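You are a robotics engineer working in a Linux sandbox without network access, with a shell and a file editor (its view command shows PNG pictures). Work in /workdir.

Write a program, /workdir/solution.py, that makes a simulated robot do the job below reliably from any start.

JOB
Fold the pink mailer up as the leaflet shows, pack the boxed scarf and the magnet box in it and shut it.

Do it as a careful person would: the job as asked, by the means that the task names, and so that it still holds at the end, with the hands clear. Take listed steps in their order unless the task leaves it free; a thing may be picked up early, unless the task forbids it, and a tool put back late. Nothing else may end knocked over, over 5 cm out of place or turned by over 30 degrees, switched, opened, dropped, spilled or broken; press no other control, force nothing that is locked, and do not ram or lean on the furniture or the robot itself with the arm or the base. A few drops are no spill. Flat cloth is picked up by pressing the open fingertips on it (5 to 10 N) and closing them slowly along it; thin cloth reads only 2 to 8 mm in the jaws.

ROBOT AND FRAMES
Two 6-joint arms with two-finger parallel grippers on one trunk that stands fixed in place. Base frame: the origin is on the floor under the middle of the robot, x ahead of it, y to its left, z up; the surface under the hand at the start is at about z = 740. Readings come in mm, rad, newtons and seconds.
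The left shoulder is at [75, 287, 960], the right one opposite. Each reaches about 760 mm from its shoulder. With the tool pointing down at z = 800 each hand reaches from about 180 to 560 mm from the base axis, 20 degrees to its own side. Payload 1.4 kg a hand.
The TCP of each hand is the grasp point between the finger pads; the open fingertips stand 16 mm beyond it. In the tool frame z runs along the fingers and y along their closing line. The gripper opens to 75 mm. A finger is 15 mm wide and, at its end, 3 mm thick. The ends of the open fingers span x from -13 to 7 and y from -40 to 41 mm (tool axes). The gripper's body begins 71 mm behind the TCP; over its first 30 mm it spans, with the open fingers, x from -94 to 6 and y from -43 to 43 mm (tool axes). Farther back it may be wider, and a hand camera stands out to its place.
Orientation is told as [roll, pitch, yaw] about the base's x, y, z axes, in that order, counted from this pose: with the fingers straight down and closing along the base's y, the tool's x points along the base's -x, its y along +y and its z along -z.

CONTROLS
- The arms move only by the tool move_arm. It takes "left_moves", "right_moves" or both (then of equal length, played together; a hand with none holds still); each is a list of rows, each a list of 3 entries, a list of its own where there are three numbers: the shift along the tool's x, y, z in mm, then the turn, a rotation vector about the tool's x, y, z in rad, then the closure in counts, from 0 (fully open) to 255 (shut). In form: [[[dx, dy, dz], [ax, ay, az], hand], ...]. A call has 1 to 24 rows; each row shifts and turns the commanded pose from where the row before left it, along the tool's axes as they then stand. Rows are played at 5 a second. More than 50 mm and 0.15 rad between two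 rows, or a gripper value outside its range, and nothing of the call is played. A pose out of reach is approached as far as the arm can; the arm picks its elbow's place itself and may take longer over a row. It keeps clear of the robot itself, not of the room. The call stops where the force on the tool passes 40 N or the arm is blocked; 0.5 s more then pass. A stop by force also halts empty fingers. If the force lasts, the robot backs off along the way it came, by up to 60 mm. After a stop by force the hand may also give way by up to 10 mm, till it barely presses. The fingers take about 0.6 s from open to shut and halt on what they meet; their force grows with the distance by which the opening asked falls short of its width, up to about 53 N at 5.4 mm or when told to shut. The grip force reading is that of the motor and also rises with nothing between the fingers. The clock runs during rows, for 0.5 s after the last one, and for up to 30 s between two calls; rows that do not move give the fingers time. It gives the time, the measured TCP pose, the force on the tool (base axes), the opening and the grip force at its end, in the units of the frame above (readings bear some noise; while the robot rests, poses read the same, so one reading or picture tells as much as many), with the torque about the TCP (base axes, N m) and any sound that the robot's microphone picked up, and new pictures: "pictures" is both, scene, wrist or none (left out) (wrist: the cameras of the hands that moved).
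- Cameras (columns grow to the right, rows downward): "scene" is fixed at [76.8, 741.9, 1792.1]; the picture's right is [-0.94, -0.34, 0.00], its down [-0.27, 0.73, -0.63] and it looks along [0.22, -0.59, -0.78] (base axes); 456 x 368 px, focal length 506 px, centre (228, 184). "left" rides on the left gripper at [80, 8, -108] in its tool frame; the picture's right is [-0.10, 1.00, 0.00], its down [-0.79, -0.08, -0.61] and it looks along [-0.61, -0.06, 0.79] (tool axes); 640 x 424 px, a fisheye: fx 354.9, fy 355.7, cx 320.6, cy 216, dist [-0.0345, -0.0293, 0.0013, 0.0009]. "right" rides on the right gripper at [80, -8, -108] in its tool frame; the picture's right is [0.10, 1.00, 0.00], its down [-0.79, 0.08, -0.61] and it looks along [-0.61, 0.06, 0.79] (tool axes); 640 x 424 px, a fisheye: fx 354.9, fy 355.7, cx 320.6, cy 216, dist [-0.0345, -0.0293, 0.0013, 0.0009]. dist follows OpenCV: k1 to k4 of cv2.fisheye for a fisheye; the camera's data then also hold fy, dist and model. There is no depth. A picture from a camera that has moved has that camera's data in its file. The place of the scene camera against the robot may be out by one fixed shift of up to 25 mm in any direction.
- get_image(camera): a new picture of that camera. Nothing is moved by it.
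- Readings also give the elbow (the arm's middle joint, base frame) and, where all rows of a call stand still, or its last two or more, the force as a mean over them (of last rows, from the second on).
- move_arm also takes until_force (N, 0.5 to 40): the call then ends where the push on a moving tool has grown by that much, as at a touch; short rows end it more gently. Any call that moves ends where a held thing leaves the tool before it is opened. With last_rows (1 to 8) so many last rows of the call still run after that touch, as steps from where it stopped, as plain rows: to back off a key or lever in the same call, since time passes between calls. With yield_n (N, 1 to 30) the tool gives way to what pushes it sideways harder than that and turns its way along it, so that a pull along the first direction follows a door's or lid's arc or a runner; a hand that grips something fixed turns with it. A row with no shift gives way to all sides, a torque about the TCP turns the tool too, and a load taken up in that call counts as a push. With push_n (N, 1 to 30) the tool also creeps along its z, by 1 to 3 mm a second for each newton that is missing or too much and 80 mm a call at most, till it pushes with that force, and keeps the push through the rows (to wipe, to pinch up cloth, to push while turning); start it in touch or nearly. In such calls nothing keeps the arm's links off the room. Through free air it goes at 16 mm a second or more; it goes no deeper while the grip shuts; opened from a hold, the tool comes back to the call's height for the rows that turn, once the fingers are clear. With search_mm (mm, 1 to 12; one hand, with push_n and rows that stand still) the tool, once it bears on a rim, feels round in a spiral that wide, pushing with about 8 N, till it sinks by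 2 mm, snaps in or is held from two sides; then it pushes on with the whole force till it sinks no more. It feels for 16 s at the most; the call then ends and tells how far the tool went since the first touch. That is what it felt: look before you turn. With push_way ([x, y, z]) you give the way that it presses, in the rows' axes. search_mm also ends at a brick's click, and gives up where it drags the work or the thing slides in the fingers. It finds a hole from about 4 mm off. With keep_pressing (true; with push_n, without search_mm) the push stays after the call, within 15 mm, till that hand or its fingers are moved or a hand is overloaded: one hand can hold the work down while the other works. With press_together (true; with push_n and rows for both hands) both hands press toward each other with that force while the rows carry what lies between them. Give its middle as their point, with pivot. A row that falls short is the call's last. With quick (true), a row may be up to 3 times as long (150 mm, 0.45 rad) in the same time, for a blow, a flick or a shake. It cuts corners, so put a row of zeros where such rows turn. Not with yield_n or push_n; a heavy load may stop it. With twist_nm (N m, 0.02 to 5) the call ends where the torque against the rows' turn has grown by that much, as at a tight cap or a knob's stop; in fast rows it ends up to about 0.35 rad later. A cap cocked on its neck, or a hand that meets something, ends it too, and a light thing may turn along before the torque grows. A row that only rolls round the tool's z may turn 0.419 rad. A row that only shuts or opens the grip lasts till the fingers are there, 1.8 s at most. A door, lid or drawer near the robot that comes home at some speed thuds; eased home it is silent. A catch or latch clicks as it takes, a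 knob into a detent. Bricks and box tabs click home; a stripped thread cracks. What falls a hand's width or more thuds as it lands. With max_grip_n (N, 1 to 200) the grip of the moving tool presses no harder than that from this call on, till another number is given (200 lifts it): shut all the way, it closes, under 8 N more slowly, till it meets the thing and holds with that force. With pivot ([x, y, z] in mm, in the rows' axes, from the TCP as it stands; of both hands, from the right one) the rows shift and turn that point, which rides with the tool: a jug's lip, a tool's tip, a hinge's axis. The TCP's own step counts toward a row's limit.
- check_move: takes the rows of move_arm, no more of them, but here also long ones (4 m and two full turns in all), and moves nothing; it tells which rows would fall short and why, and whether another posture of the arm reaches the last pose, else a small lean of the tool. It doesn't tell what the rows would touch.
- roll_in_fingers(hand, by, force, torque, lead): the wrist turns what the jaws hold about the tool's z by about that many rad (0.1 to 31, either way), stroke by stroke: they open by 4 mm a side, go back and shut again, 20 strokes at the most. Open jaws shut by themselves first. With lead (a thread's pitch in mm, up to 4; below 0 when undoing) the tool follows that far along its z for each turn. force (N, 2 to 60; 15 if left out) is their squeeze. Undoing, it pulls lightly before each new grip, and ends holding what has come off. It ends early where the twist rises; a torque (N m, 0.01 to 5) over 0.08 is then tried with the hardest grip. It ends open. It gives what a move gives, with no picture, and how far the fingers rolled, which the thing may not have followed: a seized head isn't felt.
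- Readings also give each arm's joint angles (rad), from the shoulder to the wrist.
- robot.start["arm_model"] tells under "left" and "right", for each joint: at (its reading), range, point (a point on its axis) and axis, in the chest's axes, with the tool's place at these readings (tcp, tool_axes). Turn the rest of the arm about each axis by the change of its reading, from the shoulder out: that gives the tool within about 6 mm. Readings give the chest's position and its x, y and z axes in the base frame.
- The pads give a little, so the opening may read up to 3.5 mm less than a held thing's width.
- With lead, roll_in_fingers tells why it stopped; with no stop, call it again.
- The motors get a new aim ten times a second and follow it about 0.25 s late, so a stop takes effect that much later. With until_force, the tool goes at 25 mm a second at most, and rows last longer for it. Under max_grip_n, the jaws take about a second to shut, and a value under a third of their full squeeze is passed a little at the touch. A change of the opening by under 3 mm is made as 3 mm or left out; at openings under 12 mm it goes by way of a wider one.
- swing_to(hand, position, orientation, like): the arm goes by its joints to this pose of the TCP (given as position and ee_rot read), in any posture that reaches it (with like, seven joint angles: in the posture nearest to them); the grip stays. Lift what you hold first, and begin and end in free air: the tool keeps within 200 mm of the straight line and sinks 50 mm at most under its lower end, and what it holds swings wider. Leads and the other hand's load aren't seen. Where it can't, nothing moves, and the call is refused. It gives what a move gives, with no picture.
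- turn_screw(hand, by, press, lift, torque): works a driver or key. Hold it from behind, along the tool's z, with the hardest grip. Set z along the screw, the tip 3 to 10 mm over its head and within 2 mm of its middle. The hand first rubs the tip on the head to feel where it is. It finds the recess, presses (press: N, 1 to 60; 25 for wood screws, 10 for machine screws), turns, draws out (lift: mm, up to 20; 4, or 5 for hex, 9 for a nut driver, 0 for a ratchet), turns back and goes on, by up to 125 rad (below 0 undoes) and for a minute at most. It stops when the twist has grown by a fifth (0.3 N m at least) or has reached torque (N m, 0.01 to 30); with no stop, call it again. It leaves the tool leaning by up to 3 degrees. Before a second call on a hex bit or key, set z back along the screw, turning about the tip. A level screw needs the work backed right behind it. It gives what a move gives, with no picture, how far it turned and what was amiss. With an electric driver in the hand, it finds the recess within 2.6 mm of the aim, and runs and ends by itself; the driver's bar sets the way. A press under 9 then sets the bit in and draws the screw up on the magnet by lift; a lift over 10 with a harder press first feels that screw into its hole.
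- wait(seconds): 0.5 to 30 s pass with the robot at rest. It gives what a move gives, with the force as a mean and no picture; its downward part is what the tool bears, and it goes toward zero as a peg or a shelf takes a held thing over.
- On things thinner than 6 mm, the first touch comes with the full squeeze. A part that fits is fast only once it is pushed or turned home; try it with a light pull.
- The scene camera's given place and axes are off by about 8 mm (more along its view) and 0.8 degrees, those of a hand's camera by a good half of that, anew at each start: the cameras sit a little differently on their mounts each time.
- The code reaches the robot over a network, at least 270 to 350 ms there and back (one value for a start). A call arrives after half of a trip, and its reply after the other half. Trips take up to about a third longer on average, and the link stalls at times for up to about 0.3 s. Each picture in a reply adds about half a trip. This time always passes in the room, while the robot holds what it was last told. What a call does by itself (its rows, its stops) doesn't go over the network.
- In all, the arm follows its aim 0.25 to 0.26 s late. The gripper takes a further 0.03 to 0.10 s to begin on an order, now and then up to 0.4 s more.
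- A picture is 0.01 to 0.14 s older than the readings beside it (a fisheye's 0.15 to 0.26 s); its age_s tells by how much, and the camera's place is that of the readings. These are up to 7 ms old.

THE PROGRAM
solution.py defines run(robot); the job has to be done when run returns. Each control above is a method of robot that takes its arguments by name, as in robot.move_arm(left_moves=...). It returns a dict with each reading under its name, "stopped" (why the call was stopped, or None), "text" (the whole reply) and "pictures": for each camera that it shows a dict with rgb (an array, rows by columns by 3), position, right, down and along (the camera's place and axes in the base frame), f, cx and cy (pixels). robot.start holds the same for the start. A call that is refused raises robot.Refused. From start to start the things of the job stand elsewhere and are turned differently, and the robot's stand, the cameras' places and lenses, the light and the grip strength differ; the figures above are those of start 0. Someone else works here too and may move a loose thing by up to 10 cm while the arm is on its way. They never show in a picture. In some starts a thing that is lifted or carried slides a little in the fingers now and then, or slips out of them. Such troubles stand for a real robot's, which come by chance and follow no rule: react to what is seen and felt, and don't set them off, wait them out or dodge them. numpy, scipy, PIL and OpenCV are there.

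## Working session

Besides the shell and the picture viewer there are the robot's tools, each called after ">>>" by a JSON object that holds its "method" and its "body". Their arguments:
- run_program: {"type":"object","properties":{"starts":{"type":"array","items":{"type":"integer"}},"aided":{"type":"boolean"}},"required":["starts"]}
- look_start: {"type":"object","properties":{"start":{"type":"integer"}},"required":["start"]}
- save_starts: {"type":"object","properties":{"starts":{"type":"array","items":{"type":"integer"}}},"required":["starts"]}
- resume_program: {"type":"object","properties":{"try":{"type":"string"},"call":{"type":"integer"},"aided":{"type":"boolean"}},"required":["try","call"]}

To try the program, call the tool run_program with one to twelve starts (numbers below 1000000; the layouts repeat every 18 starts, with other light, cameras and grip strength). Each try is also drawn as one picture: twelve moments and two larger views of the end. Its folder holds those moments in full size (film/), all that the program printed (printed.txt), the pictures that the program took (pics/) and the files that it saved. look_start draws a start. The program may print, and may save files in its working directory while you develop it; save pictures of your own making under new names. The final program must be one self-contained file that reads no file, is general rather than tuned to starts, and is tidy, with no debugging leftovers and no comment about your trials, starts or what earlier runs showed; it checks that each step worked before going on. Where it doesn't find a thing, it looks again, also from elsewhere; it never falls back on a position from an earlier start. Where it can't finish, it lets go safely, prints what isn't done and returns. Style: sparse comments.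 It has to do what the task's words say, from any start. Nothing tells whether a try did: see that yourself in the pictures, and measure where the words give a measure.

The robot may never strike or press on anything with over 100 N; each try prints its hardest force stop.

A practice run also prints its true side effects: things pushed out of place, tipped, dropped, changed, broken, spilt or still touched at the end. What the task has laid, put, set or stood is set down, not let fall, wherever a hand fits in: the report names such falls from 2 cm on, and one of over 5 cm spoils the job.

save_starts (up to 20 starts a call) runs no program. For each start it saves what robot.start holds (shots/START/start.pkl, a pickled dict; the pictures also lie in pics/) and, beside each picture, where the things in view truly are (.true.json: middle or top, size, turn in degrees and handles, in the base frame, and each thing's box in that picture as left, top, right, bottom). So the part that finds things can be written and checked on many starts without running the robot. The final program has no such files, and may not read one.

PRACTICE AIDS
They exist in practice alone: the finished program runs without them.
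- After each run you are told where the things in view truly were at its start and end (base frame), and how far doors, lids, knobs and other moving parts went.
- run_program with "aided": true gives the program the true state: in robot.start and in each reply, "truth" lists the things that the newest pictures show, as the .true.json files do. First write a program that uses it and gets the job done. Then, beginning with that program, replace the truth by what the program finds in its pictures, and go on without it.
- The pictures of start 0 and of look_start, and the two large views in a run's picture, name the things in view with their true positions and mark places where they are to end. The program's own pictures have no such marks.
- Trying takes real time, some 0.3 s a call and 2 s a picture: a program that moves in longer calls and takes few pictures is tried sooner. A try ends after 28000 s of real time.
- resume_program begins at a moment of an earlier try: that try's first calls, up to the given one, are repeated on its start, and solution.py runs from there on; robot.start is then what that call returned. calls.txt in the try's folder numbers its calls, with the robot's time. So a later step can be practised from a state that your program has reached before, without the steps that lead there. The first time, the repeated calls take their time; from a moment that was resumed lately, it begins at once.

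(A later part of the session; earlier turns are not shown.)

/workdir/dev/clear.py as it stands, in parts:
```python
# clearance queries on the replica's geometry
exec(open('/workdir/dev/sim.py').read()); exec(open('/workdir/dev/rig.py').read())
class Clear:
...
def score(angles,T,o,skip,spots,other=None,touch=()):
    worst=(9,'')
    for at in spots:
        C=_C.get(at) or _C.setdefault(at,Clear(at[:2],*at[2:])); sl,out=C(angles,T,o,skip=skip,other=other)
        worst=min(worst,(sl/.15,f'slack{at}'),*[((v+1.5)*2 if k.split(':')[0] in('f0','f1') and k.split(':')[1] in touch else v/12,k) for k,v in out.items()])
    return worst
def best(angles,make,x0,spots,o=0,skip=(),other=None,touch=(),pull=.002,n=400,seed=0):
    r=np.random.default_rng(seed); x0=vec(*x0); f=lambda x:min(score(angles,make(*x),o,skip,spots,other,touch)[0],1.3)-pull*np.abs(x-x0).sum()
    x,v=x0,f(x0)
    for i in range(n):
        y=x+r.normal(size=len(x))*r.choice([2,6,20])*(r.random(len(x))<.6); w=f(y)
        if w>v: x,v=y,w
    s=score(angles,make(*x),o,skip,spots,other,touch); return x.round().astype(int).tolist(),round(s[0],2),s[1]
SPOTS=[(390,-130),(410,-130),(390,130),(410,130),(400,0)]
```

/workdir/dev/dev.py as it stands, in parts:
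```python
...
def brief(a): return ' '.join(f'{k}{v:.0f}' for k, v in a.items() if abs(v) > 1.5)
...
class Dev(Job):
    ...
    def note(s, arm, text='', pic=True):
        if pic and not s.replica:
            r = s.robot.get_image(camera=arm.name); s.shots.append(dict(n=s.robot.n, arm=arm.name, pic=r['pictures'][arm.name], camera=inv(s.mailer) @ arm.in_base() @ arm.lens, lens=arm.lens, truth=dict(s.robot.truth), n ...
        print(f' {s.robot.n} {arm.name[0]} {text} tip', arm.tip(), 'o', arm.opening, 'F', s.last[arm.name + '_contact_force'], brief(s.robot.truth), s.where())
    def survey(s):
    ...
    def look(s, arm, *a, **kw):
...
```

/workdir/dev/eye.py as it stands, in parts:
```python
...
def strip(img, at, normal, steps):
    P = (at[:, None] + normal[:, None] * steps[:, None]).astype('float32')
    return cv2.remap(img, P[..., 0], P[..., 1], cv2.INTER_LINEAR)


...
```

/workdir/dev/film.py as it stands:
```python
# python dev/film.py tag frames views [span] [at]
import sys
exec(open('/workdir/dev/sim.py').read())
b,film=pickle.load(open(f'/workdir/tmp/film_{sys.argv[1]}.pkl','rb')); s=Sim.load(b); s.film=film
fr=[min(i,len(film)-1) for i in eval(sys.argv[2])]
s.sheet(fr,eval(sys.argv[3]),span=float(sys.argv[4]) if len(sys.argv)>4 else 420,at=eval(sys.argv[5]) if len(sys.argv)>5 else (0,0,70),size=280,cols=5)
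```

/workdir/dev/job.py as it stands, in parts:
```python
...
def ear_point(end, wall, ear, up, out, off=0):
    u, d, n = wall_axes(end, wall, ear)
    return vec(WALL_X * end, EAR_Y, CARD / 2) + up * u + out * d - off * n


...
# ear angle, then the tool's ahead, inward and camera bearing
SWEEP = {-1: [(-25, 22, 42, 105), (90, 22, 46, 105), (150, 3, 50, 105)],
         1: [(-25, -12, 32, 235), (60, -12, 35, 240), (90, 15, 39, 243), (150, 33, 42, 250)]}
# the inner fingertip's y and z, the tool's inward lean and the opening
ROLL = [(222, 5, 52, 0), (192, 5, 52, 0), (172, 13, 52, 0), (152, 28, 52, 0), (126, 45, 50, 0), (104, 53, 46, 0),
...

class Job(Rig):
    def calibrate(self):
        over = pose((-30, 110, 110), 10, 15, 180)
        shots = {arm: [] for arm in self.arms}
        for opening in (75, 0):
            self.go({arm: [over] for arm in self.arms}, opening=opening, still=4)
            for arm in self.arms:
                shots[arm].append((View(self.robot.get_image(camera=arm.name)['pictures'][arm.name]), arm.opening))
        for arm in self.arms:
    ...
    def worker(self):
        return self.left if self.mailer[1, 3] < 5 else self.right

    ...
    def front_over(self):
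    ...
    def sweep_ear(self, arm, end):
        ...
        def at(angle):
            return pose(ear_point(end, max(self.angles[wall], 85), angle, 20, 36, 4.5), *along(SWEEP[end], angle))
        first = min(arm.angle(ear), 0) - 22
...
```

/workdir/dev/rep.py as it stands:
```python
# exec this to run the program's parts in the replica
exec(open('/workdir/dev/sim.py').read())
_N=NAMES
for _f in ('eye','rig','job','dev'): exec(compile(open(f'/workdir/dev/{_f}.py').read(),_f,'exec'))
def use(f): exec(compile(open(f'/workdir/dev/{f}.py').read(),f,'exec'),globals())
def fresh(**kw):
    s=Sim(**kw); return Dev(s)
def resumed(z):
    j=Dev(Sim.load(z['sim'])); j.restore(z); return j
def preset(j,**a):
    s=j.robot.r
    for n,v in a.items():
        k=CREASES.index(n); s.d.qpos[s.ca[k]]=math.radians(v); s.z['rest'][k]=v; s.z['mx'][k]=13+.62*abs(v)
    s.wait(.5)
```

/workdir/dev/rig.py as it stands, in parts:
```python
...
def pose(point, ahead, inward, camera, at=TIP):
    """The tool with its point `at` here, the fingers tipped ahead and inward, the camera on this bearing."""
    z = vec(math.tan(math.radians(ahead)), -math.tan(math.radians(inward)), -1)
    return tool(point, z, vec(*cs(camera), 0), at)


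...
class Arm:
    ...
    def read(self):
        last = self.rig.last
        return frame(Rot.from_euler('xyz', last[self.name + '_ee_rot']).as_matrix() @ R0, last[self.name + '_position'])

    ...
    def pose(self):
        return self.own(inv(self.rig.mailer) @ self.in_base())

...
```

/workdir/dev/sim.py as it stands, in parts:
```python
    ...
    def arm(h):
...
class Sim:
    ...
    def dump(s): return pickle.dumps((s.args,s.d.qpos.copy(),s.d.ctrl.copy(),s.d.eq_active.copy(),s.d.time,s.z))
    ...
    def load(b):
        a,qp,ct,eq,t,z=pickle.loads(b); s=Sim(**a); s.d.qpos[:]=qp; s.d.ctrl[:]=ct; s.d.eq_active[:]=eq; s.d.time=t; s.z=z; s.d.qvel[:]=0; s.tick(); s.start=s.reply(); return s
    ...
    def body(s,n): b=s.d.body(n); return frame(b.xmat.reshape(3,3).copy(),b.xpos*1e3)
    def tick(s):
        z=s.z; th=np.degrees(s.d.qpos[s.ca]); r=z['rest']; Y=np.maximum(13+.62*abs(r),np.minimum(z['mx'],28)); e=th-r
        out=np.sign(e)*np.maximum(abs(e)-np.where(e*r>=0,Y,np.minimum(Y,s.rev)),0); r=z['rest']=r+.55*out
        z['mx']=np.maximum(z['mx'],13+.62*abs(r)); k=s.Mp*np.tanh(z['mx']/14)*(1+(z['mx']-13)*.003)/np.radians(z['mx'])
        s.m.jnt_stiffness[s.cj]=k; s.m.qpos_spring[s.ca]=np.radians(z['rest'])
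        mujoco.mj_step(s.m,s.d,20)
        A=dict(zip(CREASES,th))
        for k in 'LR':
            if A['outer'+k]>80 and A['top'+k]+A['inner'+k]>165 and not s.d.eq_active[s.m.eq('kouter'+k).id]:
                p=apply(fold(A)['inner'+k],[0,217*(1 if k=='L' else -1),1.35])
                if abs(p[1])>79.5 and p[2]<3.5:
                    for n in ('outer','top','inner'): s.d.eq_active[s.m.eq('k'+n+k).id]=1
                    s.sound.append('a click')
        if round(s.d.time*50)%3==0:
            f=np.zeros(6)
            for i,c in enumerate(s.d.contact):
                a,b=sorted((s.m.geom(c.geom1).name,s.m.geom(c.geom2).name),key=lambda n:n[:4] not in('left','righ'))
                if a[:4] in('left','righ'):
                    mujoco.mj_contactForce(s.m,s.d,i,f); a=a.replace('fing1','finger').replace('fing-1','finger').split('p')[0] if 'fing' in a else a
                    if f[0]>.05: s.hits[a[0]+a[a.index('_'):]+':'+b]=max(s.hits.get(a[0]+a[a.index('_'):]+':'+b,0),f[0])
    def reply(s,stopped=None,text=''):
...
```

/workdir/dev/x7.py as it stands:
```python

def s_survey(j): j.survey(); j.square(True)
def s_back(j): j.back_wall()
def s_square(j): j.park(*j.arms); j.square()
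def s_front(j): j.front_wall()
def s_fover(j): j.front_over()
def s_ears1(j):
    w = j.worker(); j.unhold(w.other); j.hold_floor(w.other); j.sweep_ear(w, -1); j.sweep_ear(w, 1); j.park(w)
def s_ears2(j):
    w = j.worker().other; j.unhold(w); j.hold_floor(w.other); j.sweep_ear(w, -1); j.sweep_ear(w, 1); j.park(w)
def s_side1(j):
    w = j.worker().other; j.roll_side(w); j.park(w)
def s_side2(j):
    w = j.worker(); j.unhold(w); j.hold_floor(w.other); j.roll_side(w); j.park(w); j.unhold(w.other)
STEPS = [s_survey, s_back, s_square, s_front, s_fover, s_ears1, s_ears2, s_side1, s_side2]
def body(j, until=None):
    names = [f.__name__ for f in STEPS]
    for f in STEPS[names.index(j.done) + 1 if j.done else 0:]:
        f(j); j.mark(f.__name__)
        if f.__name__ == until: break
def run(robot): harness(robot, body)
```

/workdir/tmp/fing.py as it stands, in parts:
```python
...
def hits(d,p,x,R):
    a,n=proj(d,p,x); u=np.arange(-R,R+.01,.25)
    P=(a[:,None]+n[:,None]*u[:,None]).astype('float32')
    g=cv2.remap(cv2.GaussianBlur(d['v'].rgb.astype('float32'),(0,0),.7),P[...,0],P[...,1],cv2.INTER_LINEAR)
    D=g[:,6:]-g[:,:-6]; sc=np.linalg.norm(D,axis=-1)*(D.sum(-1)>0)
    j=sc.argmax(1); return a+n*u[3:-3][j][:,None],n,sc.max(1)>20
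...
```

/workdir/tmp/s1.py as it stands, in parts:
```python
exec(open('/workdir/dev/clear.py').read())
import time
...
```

View /workdir/tmp/a.png

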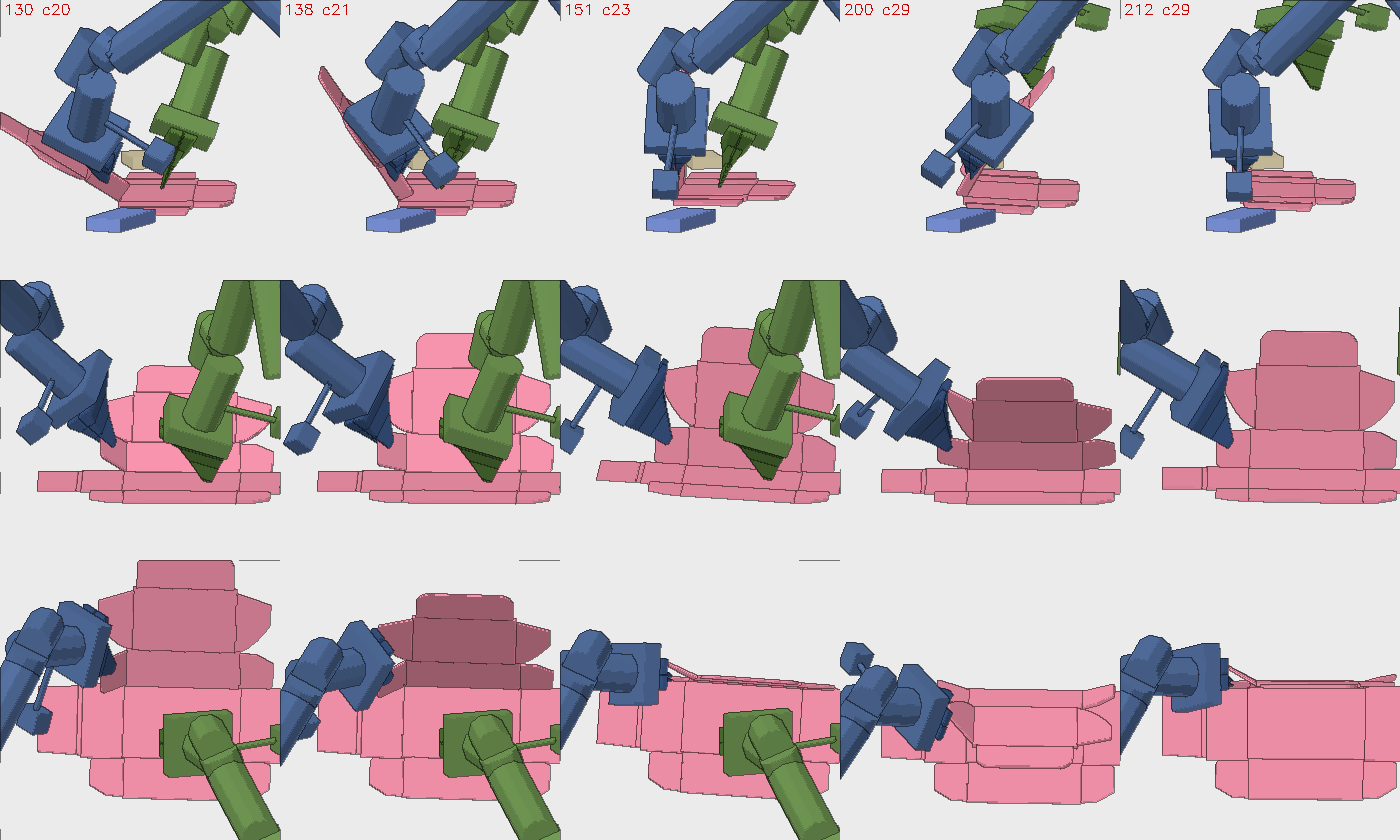

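```bash
cd /workdir && cat > dev/var.py <<'E'
# python dev/var.py script from until tags [override ...]: replica runs, two at a time; the last override's states are kept with SAVE=1
import sys,io,contextlib,os,re
os.environ['OMP_NUM_THREADS']=os.environ['OPENBLAS_NUM_THREADS']='1'
exec(open('/workdir/dev/rep.py').read()); use(sys.argv[1])
CASES=dict(a=dict(at=(381,-130),mu=(.8,.45),mp=1.3,seed=0),b=dict(at=(481,20),mu=(.8,.45),mp=1.3,seed=1),c=dict(at=(331,-80),mu=(1.1,.45),mp=1.0,seed=2),d=dict(at=(381,70),mu=(.9,.35),mp=1.15,seed=3),
  e=dict(at=(431,-30),mu=(1.,.55),mp=1.4,seed=4),f=dict(at=(431,20),mu=(.8,.4),mp=1.1,seed=5),g=dict(at=(481,-80),mu=(1.,.45),mp=1.2,seed=6),h=dict(at=(431,-130),mu=(.9,.5),mp=1.2,seed=7))
frm,until,tags=sys.argv[2:5]; overs=sys.argv[5:] or ['']
def one(t):
    tag,over=t; buf=io.StringIO()
    with contextlib.redirect_stdout(buf):
        exec(over,globals())
        j=fresh(**CASES[tag]) if frm=='-' else resumed(pickle.load(open(f'/workdir/tmp/st_{tag}_{frm}.pkl','rb')))
        if 'PRE' in globals(): PRE(j)
        try: body(j,until)
        except Trouble as e: print('=== TROUBLE',e,[f.name for f in traceback.extract_tb(e.__traceback__)][3:],brief(j.robot.truth)); print('   hits',{k:round(v,1) for k,v in j.robot.r.hits.items()})
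        except Exception: print('=== '+traceback.format_exc(limit=-3))
    if over==overs[-1]:
        if os.environ.get('SAVE','1')=='1':
            for z in j.states: pickle.dump(z,open(f'/workdir/tmp/st_{tag}_{z["done"]}.pkl','wb'))
        pickle.dump((j.robot.r.dump(),j.robot.r.film),open(f'/workdir/tmp/film_{tag}.pkl','wb'))
    open(f'/workdir/tmp/{tag}.txt','w').write(buf.getvalue())
    keep=os.environ.get('SHOW','===|hits|!')
    return '\n'.join(tag+' '+l[:int(os.environ.get('W',230))] for l in buf.getvalue().split('\n') if re.search(keep,l) and l.strip()!='hits')
import multiprocessing as mp
with mp.get_context('fork').Pool(2,maxtasksperchild=1) as P:
    jobs=[(t,o) for o in overs for t in tags]
    for (t,o),r in zip(jobs,P.imap(one,jobs,1)):
        if t==tags[0] and o: print('##',o[:150])
        print(r,flush=True)
E
python - <<'E'
import re
s=open('/workdir/dev/dev.py').read()
s=s.replace("""        print(f' {s.robot.n} {arm.name[0]} {text} tip',""","""        print(f' {s.robot.n}' + (f' f{len(s.robot.r.film)}' if s.replica else ''), f'{arm.name[0]} {text} tip',""")
open('/workdir/dev/dev.py','w').write(s)
E
python dev/var.py x7 - s_survey abcd >/dev/null
B='BACK_ARC=[(0,42,-5,R,D),(20,42,10,R,D),(58,38,K,R,D),(80,15,K,R,D),(100,-15,K,R,D),(130,-20,K,R,D),(158,-25,K,R,D)]'
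time SHOW='===|hits|!|turn 158' python dev/var.py x7 s_survey s_back ab "R,D,K=34,18,27;$B" "R,D,K=36,18,28;$B" "R,D,K=33,24,31;$B" "R,D,K=30,24,33;$B"
```

```text
## R,D,K=34,18,27;BACK_ARC=[(0,42,-5,R,D),(20,42,10,R,D),(58,38,K,R,D),(80,15,K,R,D),(100,-15,K,R,D),(130,-20,K,R,D),(158,-25,K,R,D)]
a  35 f183 l turn 158 tip [ 5.4 82.3 50.6] o 3.4 F [-0.9, 3.2, 21.6] front15 back139 lid5 bearL-16 wingL-40 bearR-19 M [ 376. -161.] 6 tilt 16
a === s_back call 40 t 64 back76 bearL3 wingL-21 bearR-5
a    hits r_finger_0:floor=34.0 l_finger_0:table=8.1 l_finger_0:bearL=57.2 l_finger_1:bearL=1.1 l_finger_2:wingL=17.9
b  52 f180 r turn 158 tip [-5.  82.6 40.5] o 3.0 F [-2.3, -7.6, 24.5] back137 lid-6 bearL-8 bearR-12 wingR-38 M [354.  41.] 6 tilt 17
b === s_back call 57 t 85 back75 bearR14 wingR-16
b    hits l_finger_0:floor=31.2 r_finger_0:table=8.8 r_finger_0:bearR=45.6 r_finger_1:bearR=1.4 r_finger_2:wingR=8.6 r_rail:wingR=30.4
## R,D,K=36,18,28;BACK_ARC=[(0,42,-5,R,D),(20,42,10,R,D),(58,38,K,R,D),(80,15,K,R,D),(100,-15,K,R,D),(130,-20,K,R,D),(158,-25,K,R,D)]
a  35 f183 l turn 158 tip [ 5.85509342 85.65259291 48.64954135] o 3.5 F [-1.0, 1.8, 20.6] front14 back138 lid-8 bearL-13 wingL-27 bearR-13 M [ 364. -156.] -0 tilt 14
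a === s_back call 40 t 64 back76 bearL10 wingL-11
a    hits r_finger_0:floor=36.6 l_finger_0:table=8.1 l_finger_0:bearL=61.1 l_finger_1:bearL=1.1 l_finger_2:wingL=4.2 l_rail:wingL=2.5
b  52 f181 r turn 158 tip [-6.68565069 81.57166556 41.64973117] o 3.0 F [-2.0, -8.6, 24.8] back137 lid-7 bearL-8 bearR-12 wingR-36 M [355.  42.] 6 tilt 17
b === s_back call 57 t 85 back75 bearR14 wingR-15
b    hits l_finger_0:floor=30.7 r_finger_0:table=8.8 r_finger_0:bearR=47.1 r_finger_1:bearR=1.5 r_finger_2:wingR=7.2 r_rail:wingR=18.4
## R,D,K=33,24,31;BACK_ARC=[(0,42,-5,R,D),(20,42,10,R,D),(58,38,K,R,D),(80,15,K,R,D),(100,-15,K,R,D),(130,-20,K,R,D),(158,-25,K,R,D)]
a  35 f183 l turn 158 tip [ 6.77601242 87.57478391 51.60982429] o 3.5 F [-0.9, 3.0, 21.2] front15 back139 lid5 bearL-15 wingL-43 bearR-16 M [ 378. -162.] 7 tilt 16
a === s_back call 40 t 64 back76 bearL4 wingL-23 bearR-3
a    hits r_finger_0:floor=39.4 l_finger_0:table=8.1 l_finger_0:bearL=58.4 l_finger_2:wingL=18.2
b  52 f182 r turn 158 tip [-3.80403512 87.00561063 42.04182857] o 2.9 F [-2.2, -8.1, 24.6] back137 lid-7 bearL-8 bearR-12 wingR-36 M [354.  43.] 6 tilt 17
b === s_back call 57 t 85 back75 bearR14 wingR-15
b    hits l_finger_0:floor=30.7 r_finger_0:table=8.8 r_finger_0:bearR=52.2 r_finger_2:wingR=9.7 r_rail:wingR=21.5
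## R,D,K=30,24,33;BACK_ARC=[(0,42,-5,R,D),(20,42,10,R,D),(58,38,K,R,D),(80,15,K,R,D),(100,-15,K,R,D),(130,-20,K,R,D),(158,-25,K,R,D)]
a  35 f183 l turn 158 tip [ 9.58807586 88.88955565 48.45734408] o 3.1 F [-0.0, 3.7, 20.9] front15 back139 lid-10 bearL-14 wingL-26 bearR-14 M [ 366. -161.] 2 tilt 15
a === s_back call 40 t 64 back76 bearL11 wingL-11
a    hits r_finger_0:floor=35.0 l_finger_0:table=8.1 l_finger_0:bearL=51.9 l_finger_2:wingL=8.5 l_rail:wingL=26.7
b  52 f182 r turn 158 tip [6.16702607e-02 8.72439252e+01 4.13193815e+01] o 2.9 F [-2.8, -8.1, 25.5] back138 lid-5 bearL-9 bearR-14 wingR-44 M [361.  45.] 3 tilt 17
b === s_back call 57 t 85 back75 bearR12 wingR-20
b    hits l_finger_0:floor=31.2 r_finger_0:table=8.8 r_finger_0:bearR=48.2 r_finger_2:wingR=6.1 r_rail:wingR=27.4
real	1m19.588s
user	2m34.989s
sys	0m0.197s
```

```bash
cd /workdir && python dev/film.py a "[171,174,177,180,183]" "[(-90,3),(0,5),(0,85)]" 520 "(-20,40,90)"; grep -v look tmp/a.txt | tail -7 | cut -c1-200
```

```text
 30 f144 l turn 92 tip [ 64.135748   113.38413705  34.97078218] o 2.9 F [-6.0, 4.9, -1.3] back92 lid-10 bearL3 wingL-11 fearR2 outerR2 M [ 389. -131.] -4 tilt 2
 34 f173 l turn 125 tip [ 34.54892892 105.25663236  34.09092451] o 2.9 F [7.8, -2.3, -0.8] back123 lid-10 bearL-8 wingL-21 fearR2 bearR-3 outerR2 M [ 360. -136.] -8 tilt 2
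 35 f183 l turn 158 tip [ 9.58807586 88.88955565 48.45734408] o 3.1 F [-0.0, 3.7, 20.9] front15 back139 lid-10 bearL-14 wingL-26 bearR-14 M [ 366. -161.] 2 tilt 15
 36 f205 l turn 88 tip [ 53.92035746 108.07516751  35.88383768] o 2.9 F [10.2, -2.0, -2.4] front2 back85 lid-3 fearL2 bearL20 wingL-13 M [ 362. -123.] -17 tilt 5
=== s_back call 40 t 64 back76 bearL11 wingL-11
   hits r_finger_0:floor=35.0 l_finger_0:table=8.1 l_finger_0:bearL=51.9 l_finger_2:wingL=8.5 l_rail:wingL=26.7
   frame 210
```

View /workdir/tmp/a.png

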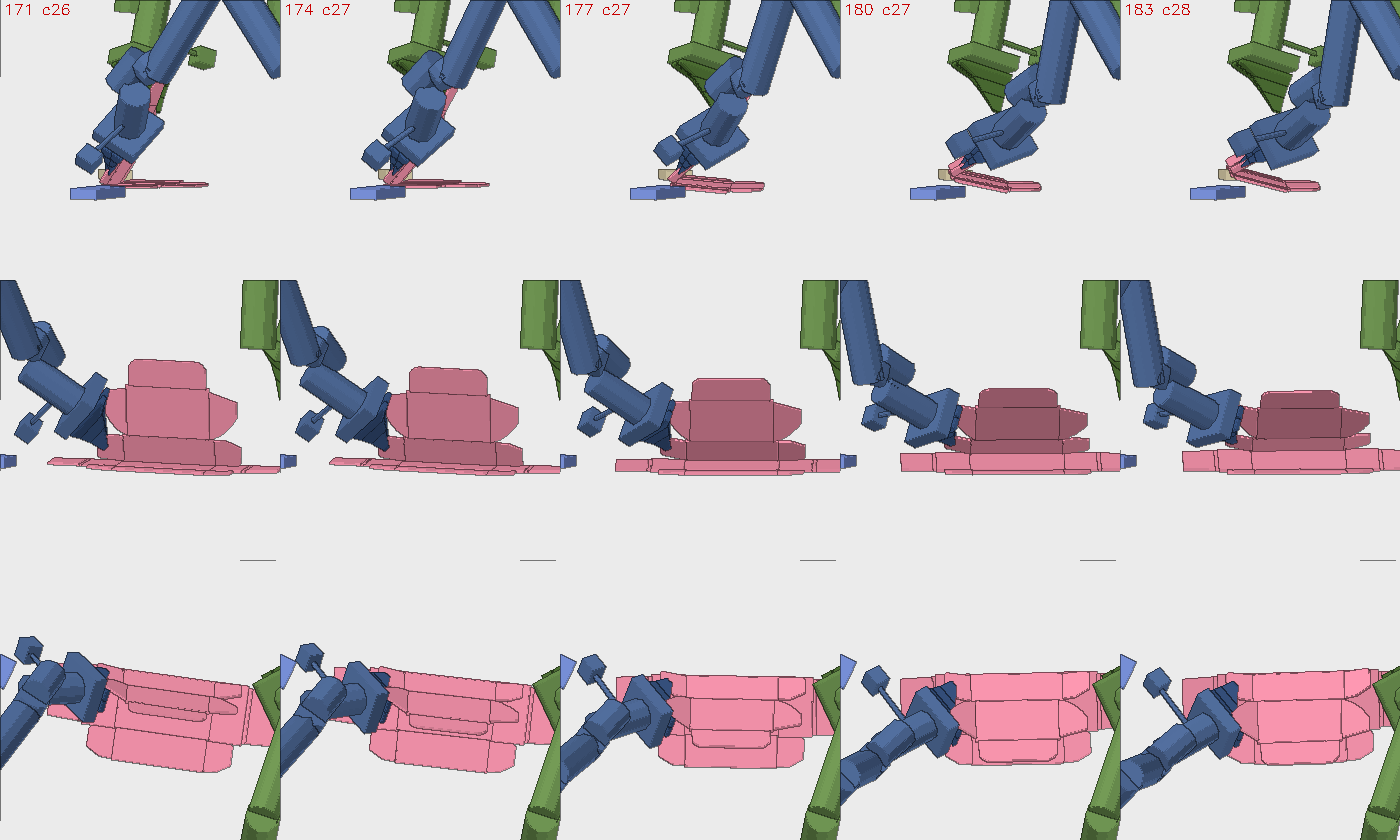

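```bash
cd /workdir && python - <<'E'
s=open('/workdir/dev/x7.py').read()
s=s.replace("def s_fover(j): j.front_over()","""def s_fover(j):
    j.front_over()
    if j.replica: preset(j, front=j.rng.uniform(84, 89), back=j.rng.uniform(82, 88)); j.look(j.worker())""")
open('/workdir/dev/x7.py','w').write(s)
s=open('/workdir/dev/var.py').read()
s=s.replace("exec(over,globals())","exec(over,globals()); np.set_printoptions(precision=1, suppress=True, linewidth=170)")
open('/workdir/dev/var.py','w').write(s)
E
time SHOW='=== s_fover|TROUBLE|!' python dev/var.py x7 s_survey s_fover abcd;  SHOW='===|hits|!|swept' python dev/var.py x7 s_fover s_ears1 abcd
```

```text
a === s_fover call 102 t 157 front87 back84 fearL-4 bearL-6 wingL-25 fearR-22 bearR-15
b === s_fover call 104 t 160 front86 back85 fearL-25 bearL-14 fearR-5 bearR-5 wingR-27
c === s_fover call 102 t 158 front87 back83 fearL-5 bearL-10 wingL-25 fearR-29 bearR-24
d === s_fover call 103 t 156 front87 back83 fearL-25 bearL-23 fearR-5 bearR-8 wingR-27
a  113 f76 l swept tip [-30.4  75.3  15. ] o 0 F [-12.4, 27.7, 14.3] front98 back84 fearL26 bearL-6 outerL-2 topL2 wingL-25 fearR-22 bearR-15 M [ 434. -157.] -8 tilt 1
a === TROUBLE the left arm does not reach [ 76. 115.  19.] ['sweep_ear', 'go', 'go', 'route', 'within_reach'] front87 back84 bearL-6 wingL-25 fearR-22 bearR-15
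a    hits {'r_finger_0:floor': np.float64(38.9), 'l_finger_0:fearL': np.float64(30.3), 'r_finger_2:front': np.float64(9.1), 'l_finger_1:fearL': np.float64(12.7), 'l_finger_0:front': np.float64(21.6), 'l_finger_1:front': np.float64(9
b  115 f76 r swept tip [-26.9  63.5  18.1] o 0 F [-7.0, -6.7, 3.4] front83 back85 fearL-25 bearL-14 fearR140 bearR-5 wingR-27 M [408.  33.] -0 tilt 0
b  123 f139 r swept tip [33.  60.3 20.3] o 0 F [3.3, -3.5, 5.2] front86 back83 fearL-25 bearL-14 fearR78 bearR139 wingR-27 M [408.  33.] -0 tilt 0
b === s_ears1 call 128 t 205 front86 back85 fearL-25 bearL-14 fearR78 bearR78 wingR-27
b    hits l_finger_0:floor=31.0 l_finger_2:lid=0.8 r_finger_0:fearR=26.8 r_finger_0:bearR=3.3
c    ! 113 stopped in row 21 (left) by force
c  113 f71 l swept tip [-24.2  85.4  15.4] o 0 F [0.3, 1.0, 1.5] front95 back83 fearL29 bearL-10 wingL-25 fearR-29 bearR-24 M [ 435. -115.] -0 tilt 0
c    ! 114 stopped in row 1 (left) by force
c  120 f128 l swept tip [37.2 60.2 21.2] o 0 F [3.1, 3.1, 4.3] front87 back80 bearL147 wingL-25 fearR-29 bearR-24 M [ 434. -112.] -0 tilt 0
c === s_ears1 call 125 t 201 front87 back83 bearL83 wingL-25 fearR-29 bearR-24
c    hits r_finger_0:floor=32.9 l_finger_0:fearL=32.7 r_rail:front=7.2 l_finger_1:bearL=0.2 l_finger_0:bearL=3.2 r_finger_2:lid=0.2
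d  114 f74 r swept tip [-22.6  63.8  18.5] o 0 F [-6.9, -8.2, 3.6] front84 back83 fearL-25 bearL-23 fearR145 bearR-8 wingR-27 M [428.  76.] 1 tilt 0
d  121 f136 r swept tip [34.7 59.9 21.7] o 0 F [3.0, -3.5, 4.9] front87 back81 fearL-25 bearL-23 fearR82 bearR145 wingR-27 M [427.  74.] 1 tilt 0
d === s_ears1 call 126 t 200 front87 back84 fearL-25 bearL-23 fearR82 bearR81 wingR-27
d    hits l_finger_0:floor=32.5 r_finger_0:fearR=27.4 l_rail:front=1.3 r_finger_0:bearR=3.3 l_finger_2:lid=0.5
real	1m21.154s
user	2m37.107s
sys	0m0.161s
```

```bash
cd /workdir && python dev/film.py c "[54,57,60,63,68]" "[(-90,5),(0,10),(0,89)]" 230 "(-45,90,40)"; cut -c1-200 tmp/c.txt | head -8
```

```text
 107 r look  tip [-0.7 13.1 21.7] moved [ 1.9 -1.8 -0.3] front87 back83 fearL-5 bearL-10 wingL-25 fearR-29 bearR-24 M [409. -97.] 4 tilt 0
 112 l look  tip [-75.1 151.9  32.5] moved [-1.3 -2.   0.6] front87 back83 fearL-5 bearL-10 wingL-25 fearR-29 bearR-24 M [410. -96.] 4 tilt 0
   ! 113 stopped in row 21 (left) by force
 113 f71 l swept tip [-24.2  85.4  15.4] o 0 F [0.3, 1.0, 1.5] front95 back83 fearL29 bearL-10 wingL-25 fearR-29 bearR-24 M [ 435. -115.] -0 tilt 0
   ! 114 stopped in row 1 (left) by force
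 116 l look  tip [-46.5 179.2  95.7] moved [-36.2  15.3  -0. ] front87 back83 bearL-10 wingL-25 fearR-29 bearR-24 M [ 434. -113.] -0 tilt 0
 118 l look  tip [ 76.4 153.2  19.7] moved [-3.9 -2.6 -6.8] front87 back83 bearL-10 wingL-25 fearR-29 bearR-24 M [ 435. -113.] -0 tilt 0
 120 f128 l swept tip [37.2 60.2 21.2] o 0 F [3.1, 3.1, 4.3] front87 back80 bearL147 wingL-25 fearR-29 bearR-24 M [ 434. -112.] -0 tilt 0
```

View /workdir/tmp/a.png

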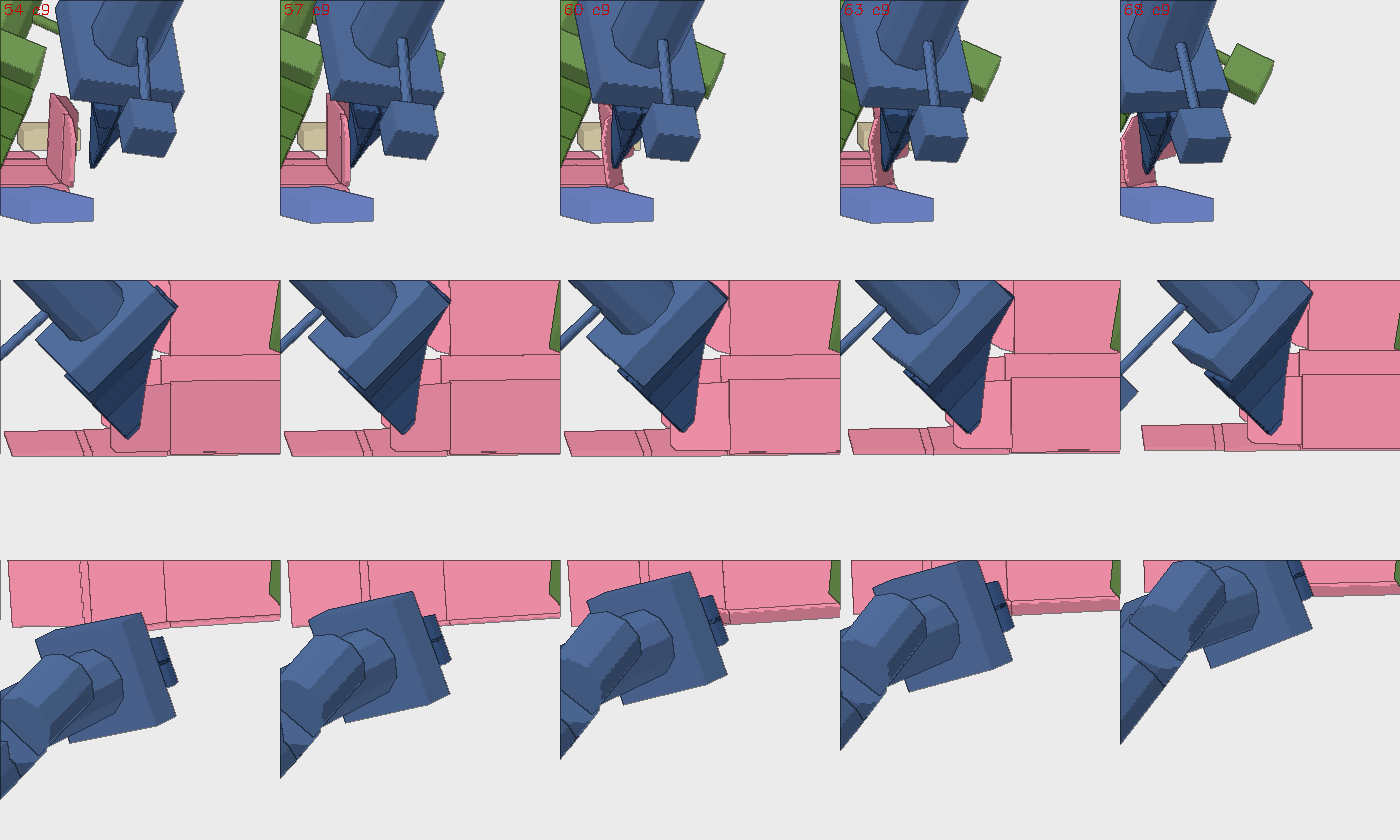

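```bash
cd /workdir && python - <<'E'
s=open('/workdir/dev/job.py').read()
s=s.replace("angle, 20, 36, 4.5)","angle, *SWEEP_AT)")
s=s.replace("# the inner fingertip","SWEEP_AT = (14, 38, 4.5)\n# the inner fingertip")
open('/workdir/dev/job.py','w').write(s)
s=open('/workdir/dev/var.py').read()
s=s.replace("{k:round(v,1) for k,v in j.robot.r.hits.items()}","' '.join(f'{k}={v:.1f}' for k, v in j.robot.r.hits.items())")
open('/workdir/dev/var.py','w').write(s)
E
SHOW='===|hits|!' python dev/var.py x7 s_fover s_ears1 abcd "SWEEP[-1]=[(-25,24,42,75),(50,24,45,80),(90,20,47,95),(150,3,50,105)]" "SWEEP[-1]=[(-25,30,40,70),(50,28,45,75),(100,15,48,85),(150,0,50,100)]" 
```

```text
## SWEEP[-1]=[(-25,24,42,75),(50,24,45,80),(90,20,47,95),(150,3,50,105)]
a === s_ears1 call 126 t 204 front87 back84 fearL59 bearL82 wingL-25 fearR-22 bearR-15
a    hits r_finger_0:floor=35.9 l_finger_0:fearL=31.1 l_finger_1:fearL=20.6 l_finger_0:bearL=3.4 r_finger_2:lid=0.2
b    ! 115 stopped in row 22 (right) by force
b === s_ears1 call 128 t 207 front86 back85 fearL-25 bearL-14 fearR56 bearR79 wingR-27
b    hits l_finger_0:floor=37.2 l_finger_2:lid=0.1 r_finger_0:fearR=27.6 r_finger_1:fearR=38.1 r_finger_0:bearR=3.3 r_rail:fearR=0.2
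c    ! 113 stopped in row 20 (left) by force
c    ! 114 stopped in row 1 (left) by force
c === s_ears1 call 126 t 203 front87 back83 fearL41 bearL81 wingL-25 fearR-29 bearR-24
c    hits r_finger_0:floor=57.2 l_finger_0:fearL=54.7 l_finger_0:bearL=2.6 r_finger_2:lid=0.1 l_rail:fearL=2.7
d === s_ears1 call 127 t 204 front87 back84 fearL-25 bearL-23 fearR71 bearR81 wingR-27
d    hits l_finger_0:floor=31.4 r_finger_0:fearR=20.7 r_finger_1:fearR=19.5 l_rail:front=2.4 r_finger_0:bearR=3.1
## SWEEP[-1]=[(-25,30,40,70),(50,28,45,75),(100,15,48,85),(150,0,50,100)]
a === s_ears1 call 127 t 205 front87 back84 fearL44 bearL82 wingL-25 fearR-22 bearR-15
a    hits r_finger_0:floor=32.9 l_finger_0:fearL=26.5 l_finger_1:fearL=30.4 l_finger_0:bearL=3.6 r_finger_2:lid=0.2 l_rail:fearL=1.5
b === s_ears1 call 129 t 208 front86 back85 fearL-25 bearL-14 fearR44 bearR78 wingR-27
b    hits l_finger_0:floor=34.2 l_finger_2:lid=1.0 r_finger_0:fearR=28.8 r_finger_1:fearR=29.8 r_finger_0:bearR=3.2 r_rail:fearR=1.5
c    ! 114 stopped in row 2 (left) by force
c === s_ears1 call 127 t 206 front87 back83 fearL45 bearL81 wingL-25 fearR-29 bearR-24
c    hits r_finger_0:floor=32.8 l_finger_0:fearL=30.3 l_finger_1:fearL=35.0 l_finger_0:bearL=2.6 l_rail:fearL=1.9
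d === s_ears1 call 128 t 205 front87 back84 fearL-25 bearL-23 fearR45 bearR81 wingR-27
d    hits l_finger_0:floor=34.5 r_finger_0:fearR=23.6 r_finger_1:fearR=28.0 l_rail:front=11.2 r_finger_0:bearR=3.0 r_rail:fearR=1.9
```

```bash
cd /workdir && cat > tmp/s2.py <<'E'
exec(open('/workdir/dev/clear.py').read())
src=open('/workdir/dev/job.py').read(); exec(src[:src.index('class Job')])
other=(pose((-2,15,3),25,20,180),0)
for e,x0 in [(-25,(25,25,245)),(20,(25,25,245)),(60,(20,30,245)),(100,(10,35,240)),(148,(-5,35,235))]:
    A=dict(front=90,back=86,fearL=e,bearL=-6,wingL=-20)
    mk=lambda a,i,c:pose(ear_point(-1,90,e,16,37,4.5),a,i,c)
    print(e,round(score(A,mk(*x0),0,[('f0','fear')],SPOTS,other)[0],2),score(A,mk(*x0),0,[('f0','fear')],SPOTS,other)[1],best(A,mk,x0,SPOTS,skip=[('f0','fear')],other=other,n=250))
E
python tmp/s2.py
```

```text
-25 0.2 f1:fearL ([31, 43, 247], np.float64(0.59), 'f1:fearL')
20 0.96 f1:fearL ([28, 25, 245], np.float64(1.3), 'f0:table')
60 1.25 f0:table ([20, 23, 243], np.float64(1.3), 'f0:table')
100 1.2 f0:table ([10, 23, 234], np.float64(1.3), 'f0:table')
148 0.28 rail:bearL ([-11, 27, 250], np.float64(1.0), 'f2:fearL')
```

```bash
cd /workdir && SHOW='===|hits|!' python dev/var.py x7 s_fover s_ears1 abcd "SWEEP[-1]=[(-25,30,34,247),(20,28,27,245),(60,20,26,243),(100,10,26,240),(150,-11,28,249)];SWEEP_AT=(16,37,4.5)" 
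```

```text
## SWEEP[-1]=[(-25,30,34,247),(20,28,27,245),(60,20,26,243),(100,10,26,240),(150,-11,28,249)];SWEEP_AT=(16,37,4.5)
a === s_ears1 call 125 t 202 front87 back84 fearL81 bearL81 wingL-25 fearR-22 bearR-15
a    hits r_finger_0:floor=30.6 l_finger_0:fearL=11.3 l_finger_0:bearL=3.2 r_finger_2:lid=0.7
b === s_ears1 call 127 t 205 front86 back84 fearL-25 bearL-14 fearR81 bearR77 wingR-27
b    hits l_finger_0:floor=30.1 l_finger_2:lid=0.6 r_cam:slab=24.8 r_finger_0:fearR=7.3 r_finger_0:bearR=3.0
c === s_ears1 call 125 t 203 front87 back83 fearL83 bearL80 wingL-25 fearR-29 bearR-24
c    hits r_finger_0:floor=31.1 l_finger_0:fearL=11.1 r_finger_2:lid=1.2 l_finger_0:bearL=2.6
d === s_ears1 call 126 t 201 front87 back84 fearL-25 bearL-23 fearR83 bearR79 wingR-27
d    hits l_finger_0:floor=33.1 r_finger_0:fearR=8.1 r_finger_0:bearR=2.9 l_finger_2:lid=0.2
```

```bash
cd /workdir && python - <<'E'
s=open('/workdir/dev/job.py').read()
s=s.replace("SWEEP = {-1: [(-25, 22, 42, 105), (90, 22, 46, 105), (150, 3, 50, 105)],","SWEEP = {-1: [(-25, 30, 34, 247), (20, 28, 27, 245), (60, 20, 26, 243), (100, 10, 26, 240), (150, -11, 28, 249)],")
s=s.replace("SWEEP_AT = (14, 38, 4.5)\n","").replace("angle, *SWEEP_AT)","angle, 16, 37, 4.5)")
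open('/workdir/dev/job.py','w').write(s)
s=open('/workdir/dev/sim.py').read()
s=s.replace("""                    if f[0]>.05: s.hits[a[0]+a[a.index('_'):]+':'+b]=max(s.hits.get(a[0]+a[a.index('_'):]+':'+b,0),f[0])""",
"""                    key=a[0]+a[a.index('_'):].replace('finger_','f')+':'+b
                    if f[0]>s.hits.get(key,(.3,))[0]: s.hits[key]=(f[0],len(s.film))""")
open('/workdir/dev/sim.py','w').write(s)
for f in ('dev','var'):
    s=open(f'/workdir/dev/{f}.py').read()
    s=s.replace("f'{k}={v:.1f}' for","f'{k}={v[0]:.0f}@{v[1]}' for")
    open(f'/workdir/dev/{f}.py','w').write(s)
E
SHOW='===|hits|!' python dev/var.py x7 s_fover s_ears2 abcd
```

```text
a === s_ears1 call 125 t 202 front87 back84 fearL81 bearL81 wingL-25 fearR-22 bearR-15
a    hits r_f0:floor=31@76 l_f0:fearL=11@81 l_f0:bearL=3@139 r_f2:lid=1@136
a === s_ears2 call 148 t 244 front87 back83 fearL81 bearL81 wingL-25 fearR85 bearR73
a    hits r_f0:floor=21@169 l_f0:floor=32@235 r_f0:fearR=4@243 r_f0:bearR=21@275 l_f2:lid=2@277 r_f1:fearR=1@299
b === s_ears1 call 127 t 205 front86 back84 fearL-25 bearL-14 fearR81 bearR77 wingR-27
b    hits l_f0:floor=30@78 r_cam:slab=25@60 r_f0:fearR=7@83 r_f0:bearR=3@140 l_f2:lid=1@131
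b === s_ears2 call 150 t 247 front86 back83 fearL83 bearL79 fearR81 bearR77 wingR-27
b    hits l_f0:floor=18@169 r_f2:lid=2@303 r_f0:floor=35@211 l_f0:fearL=4@241 l_f1:bearL=1@277 l_f0:bearL=3@289
c === s_ears1 call 125 t 203 front87 back83 fearL83 bearL80 wingL-25 fearR-29 bearR-24
c    hits r_f0:floor=31@74 l_f0:fearL=11@79 l_f0:bearL=3@136 r_f2:lid=1@147
c === s_ears2 call 149 t 246 front87 back83 fearL83 bearL80 wingL-25 fearR85 bearR78
c    hits r_f0:floor=20@168 l_f0:floor=33@234 r_f0:fearR=3@245 r_f1:bearR=1@276 l_f2:lid=1@291 r_f0:bearR=2@297
d === s_ears1 call 126 t 201 front87 back84 fearL-25 bearL-23 fearR83 bearR79 wingR-27
d    hits l_f0:floor=33@77 r_f0:fearR=8@79 r_f0:bearR=3@136
d === s_ears2 call 150 t 244 front85 back84 fearL89 bearL-23 fearR79 bearR79 wingR-27
d    hits l_f0:floor=21@167 r_f0:floor=29@234 r_rail:fearR=3@234 l_f0:fearL=4@242 l_f0:bearL=8@272 l_f1:fearL=2@300
```

```bash
cd /workdir && python dev/film.py d "[266,269,272,275,280]" "[(-90,5),(-135,15),(0,10)]" 260 "(60,100,50)"; cut -c1-200 tmp/d.txt | tail -9
```

```text
 136 l look  tip [-106.2  131.    26.5] moved [-16.1 -13.8   0.6] front87 back84 fearL-25 bearL-23 fearR76 bearR79 wingR-27 M [421.  83.] -2 tilt 0
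 138 f249 l swept tip [-33.1  58.8  14.6] o 0 F [-8.2, 3.5, 3.1] front88 back84 fearL156 bearL-23 fearR75 bearR79 wingR-27 M [422.  84.] -2 tilt 0
 141 l look  tip [-17.8 160.8  87. ] moved [ 0.4 -2.8 -2.5] front84 back84 fearL89 bearL-23 fearR77 bearR79 wingR-27 M [422.  84.] -2 tilt 0
 143 l look  tip [ 76.6 145.2  22. ] moved [-0.3 -2.5 -1.9] front85 back84 fearL89 bearL-23 fearR77 bearR79 wingR-27 M [422.  84.] -2 tilt 0
 145 f299 l swept tip [26.5 53.5 20. ] o 0 F [3.3, 2.9, 5.1] front85 back84 fearL89 bearL-23 fearR78 bearR79 wingR-27 M [422.  84.] -2 tilt 0
 148 l look  tip [ 10.2 161.9  91.9] moved [0.5 0.9 0.2] front85 back84 fearL89 bearL-23 fearR79 bearR79 wingR-27 M [422.  84.] -2 tilt 0
=== s_ears2 call 150 t 244 front85 back84 fearL89 bearL-23 fearR79 bearR79 wingR-27
   hits l_f0:floor=21@167 r_f0:floor=29@234 r_rail:fearR=3@234 l_f0:fearL=4@242 l_f0:bearL=8@272 l_f1:fearL=2@300
   frame 326
```

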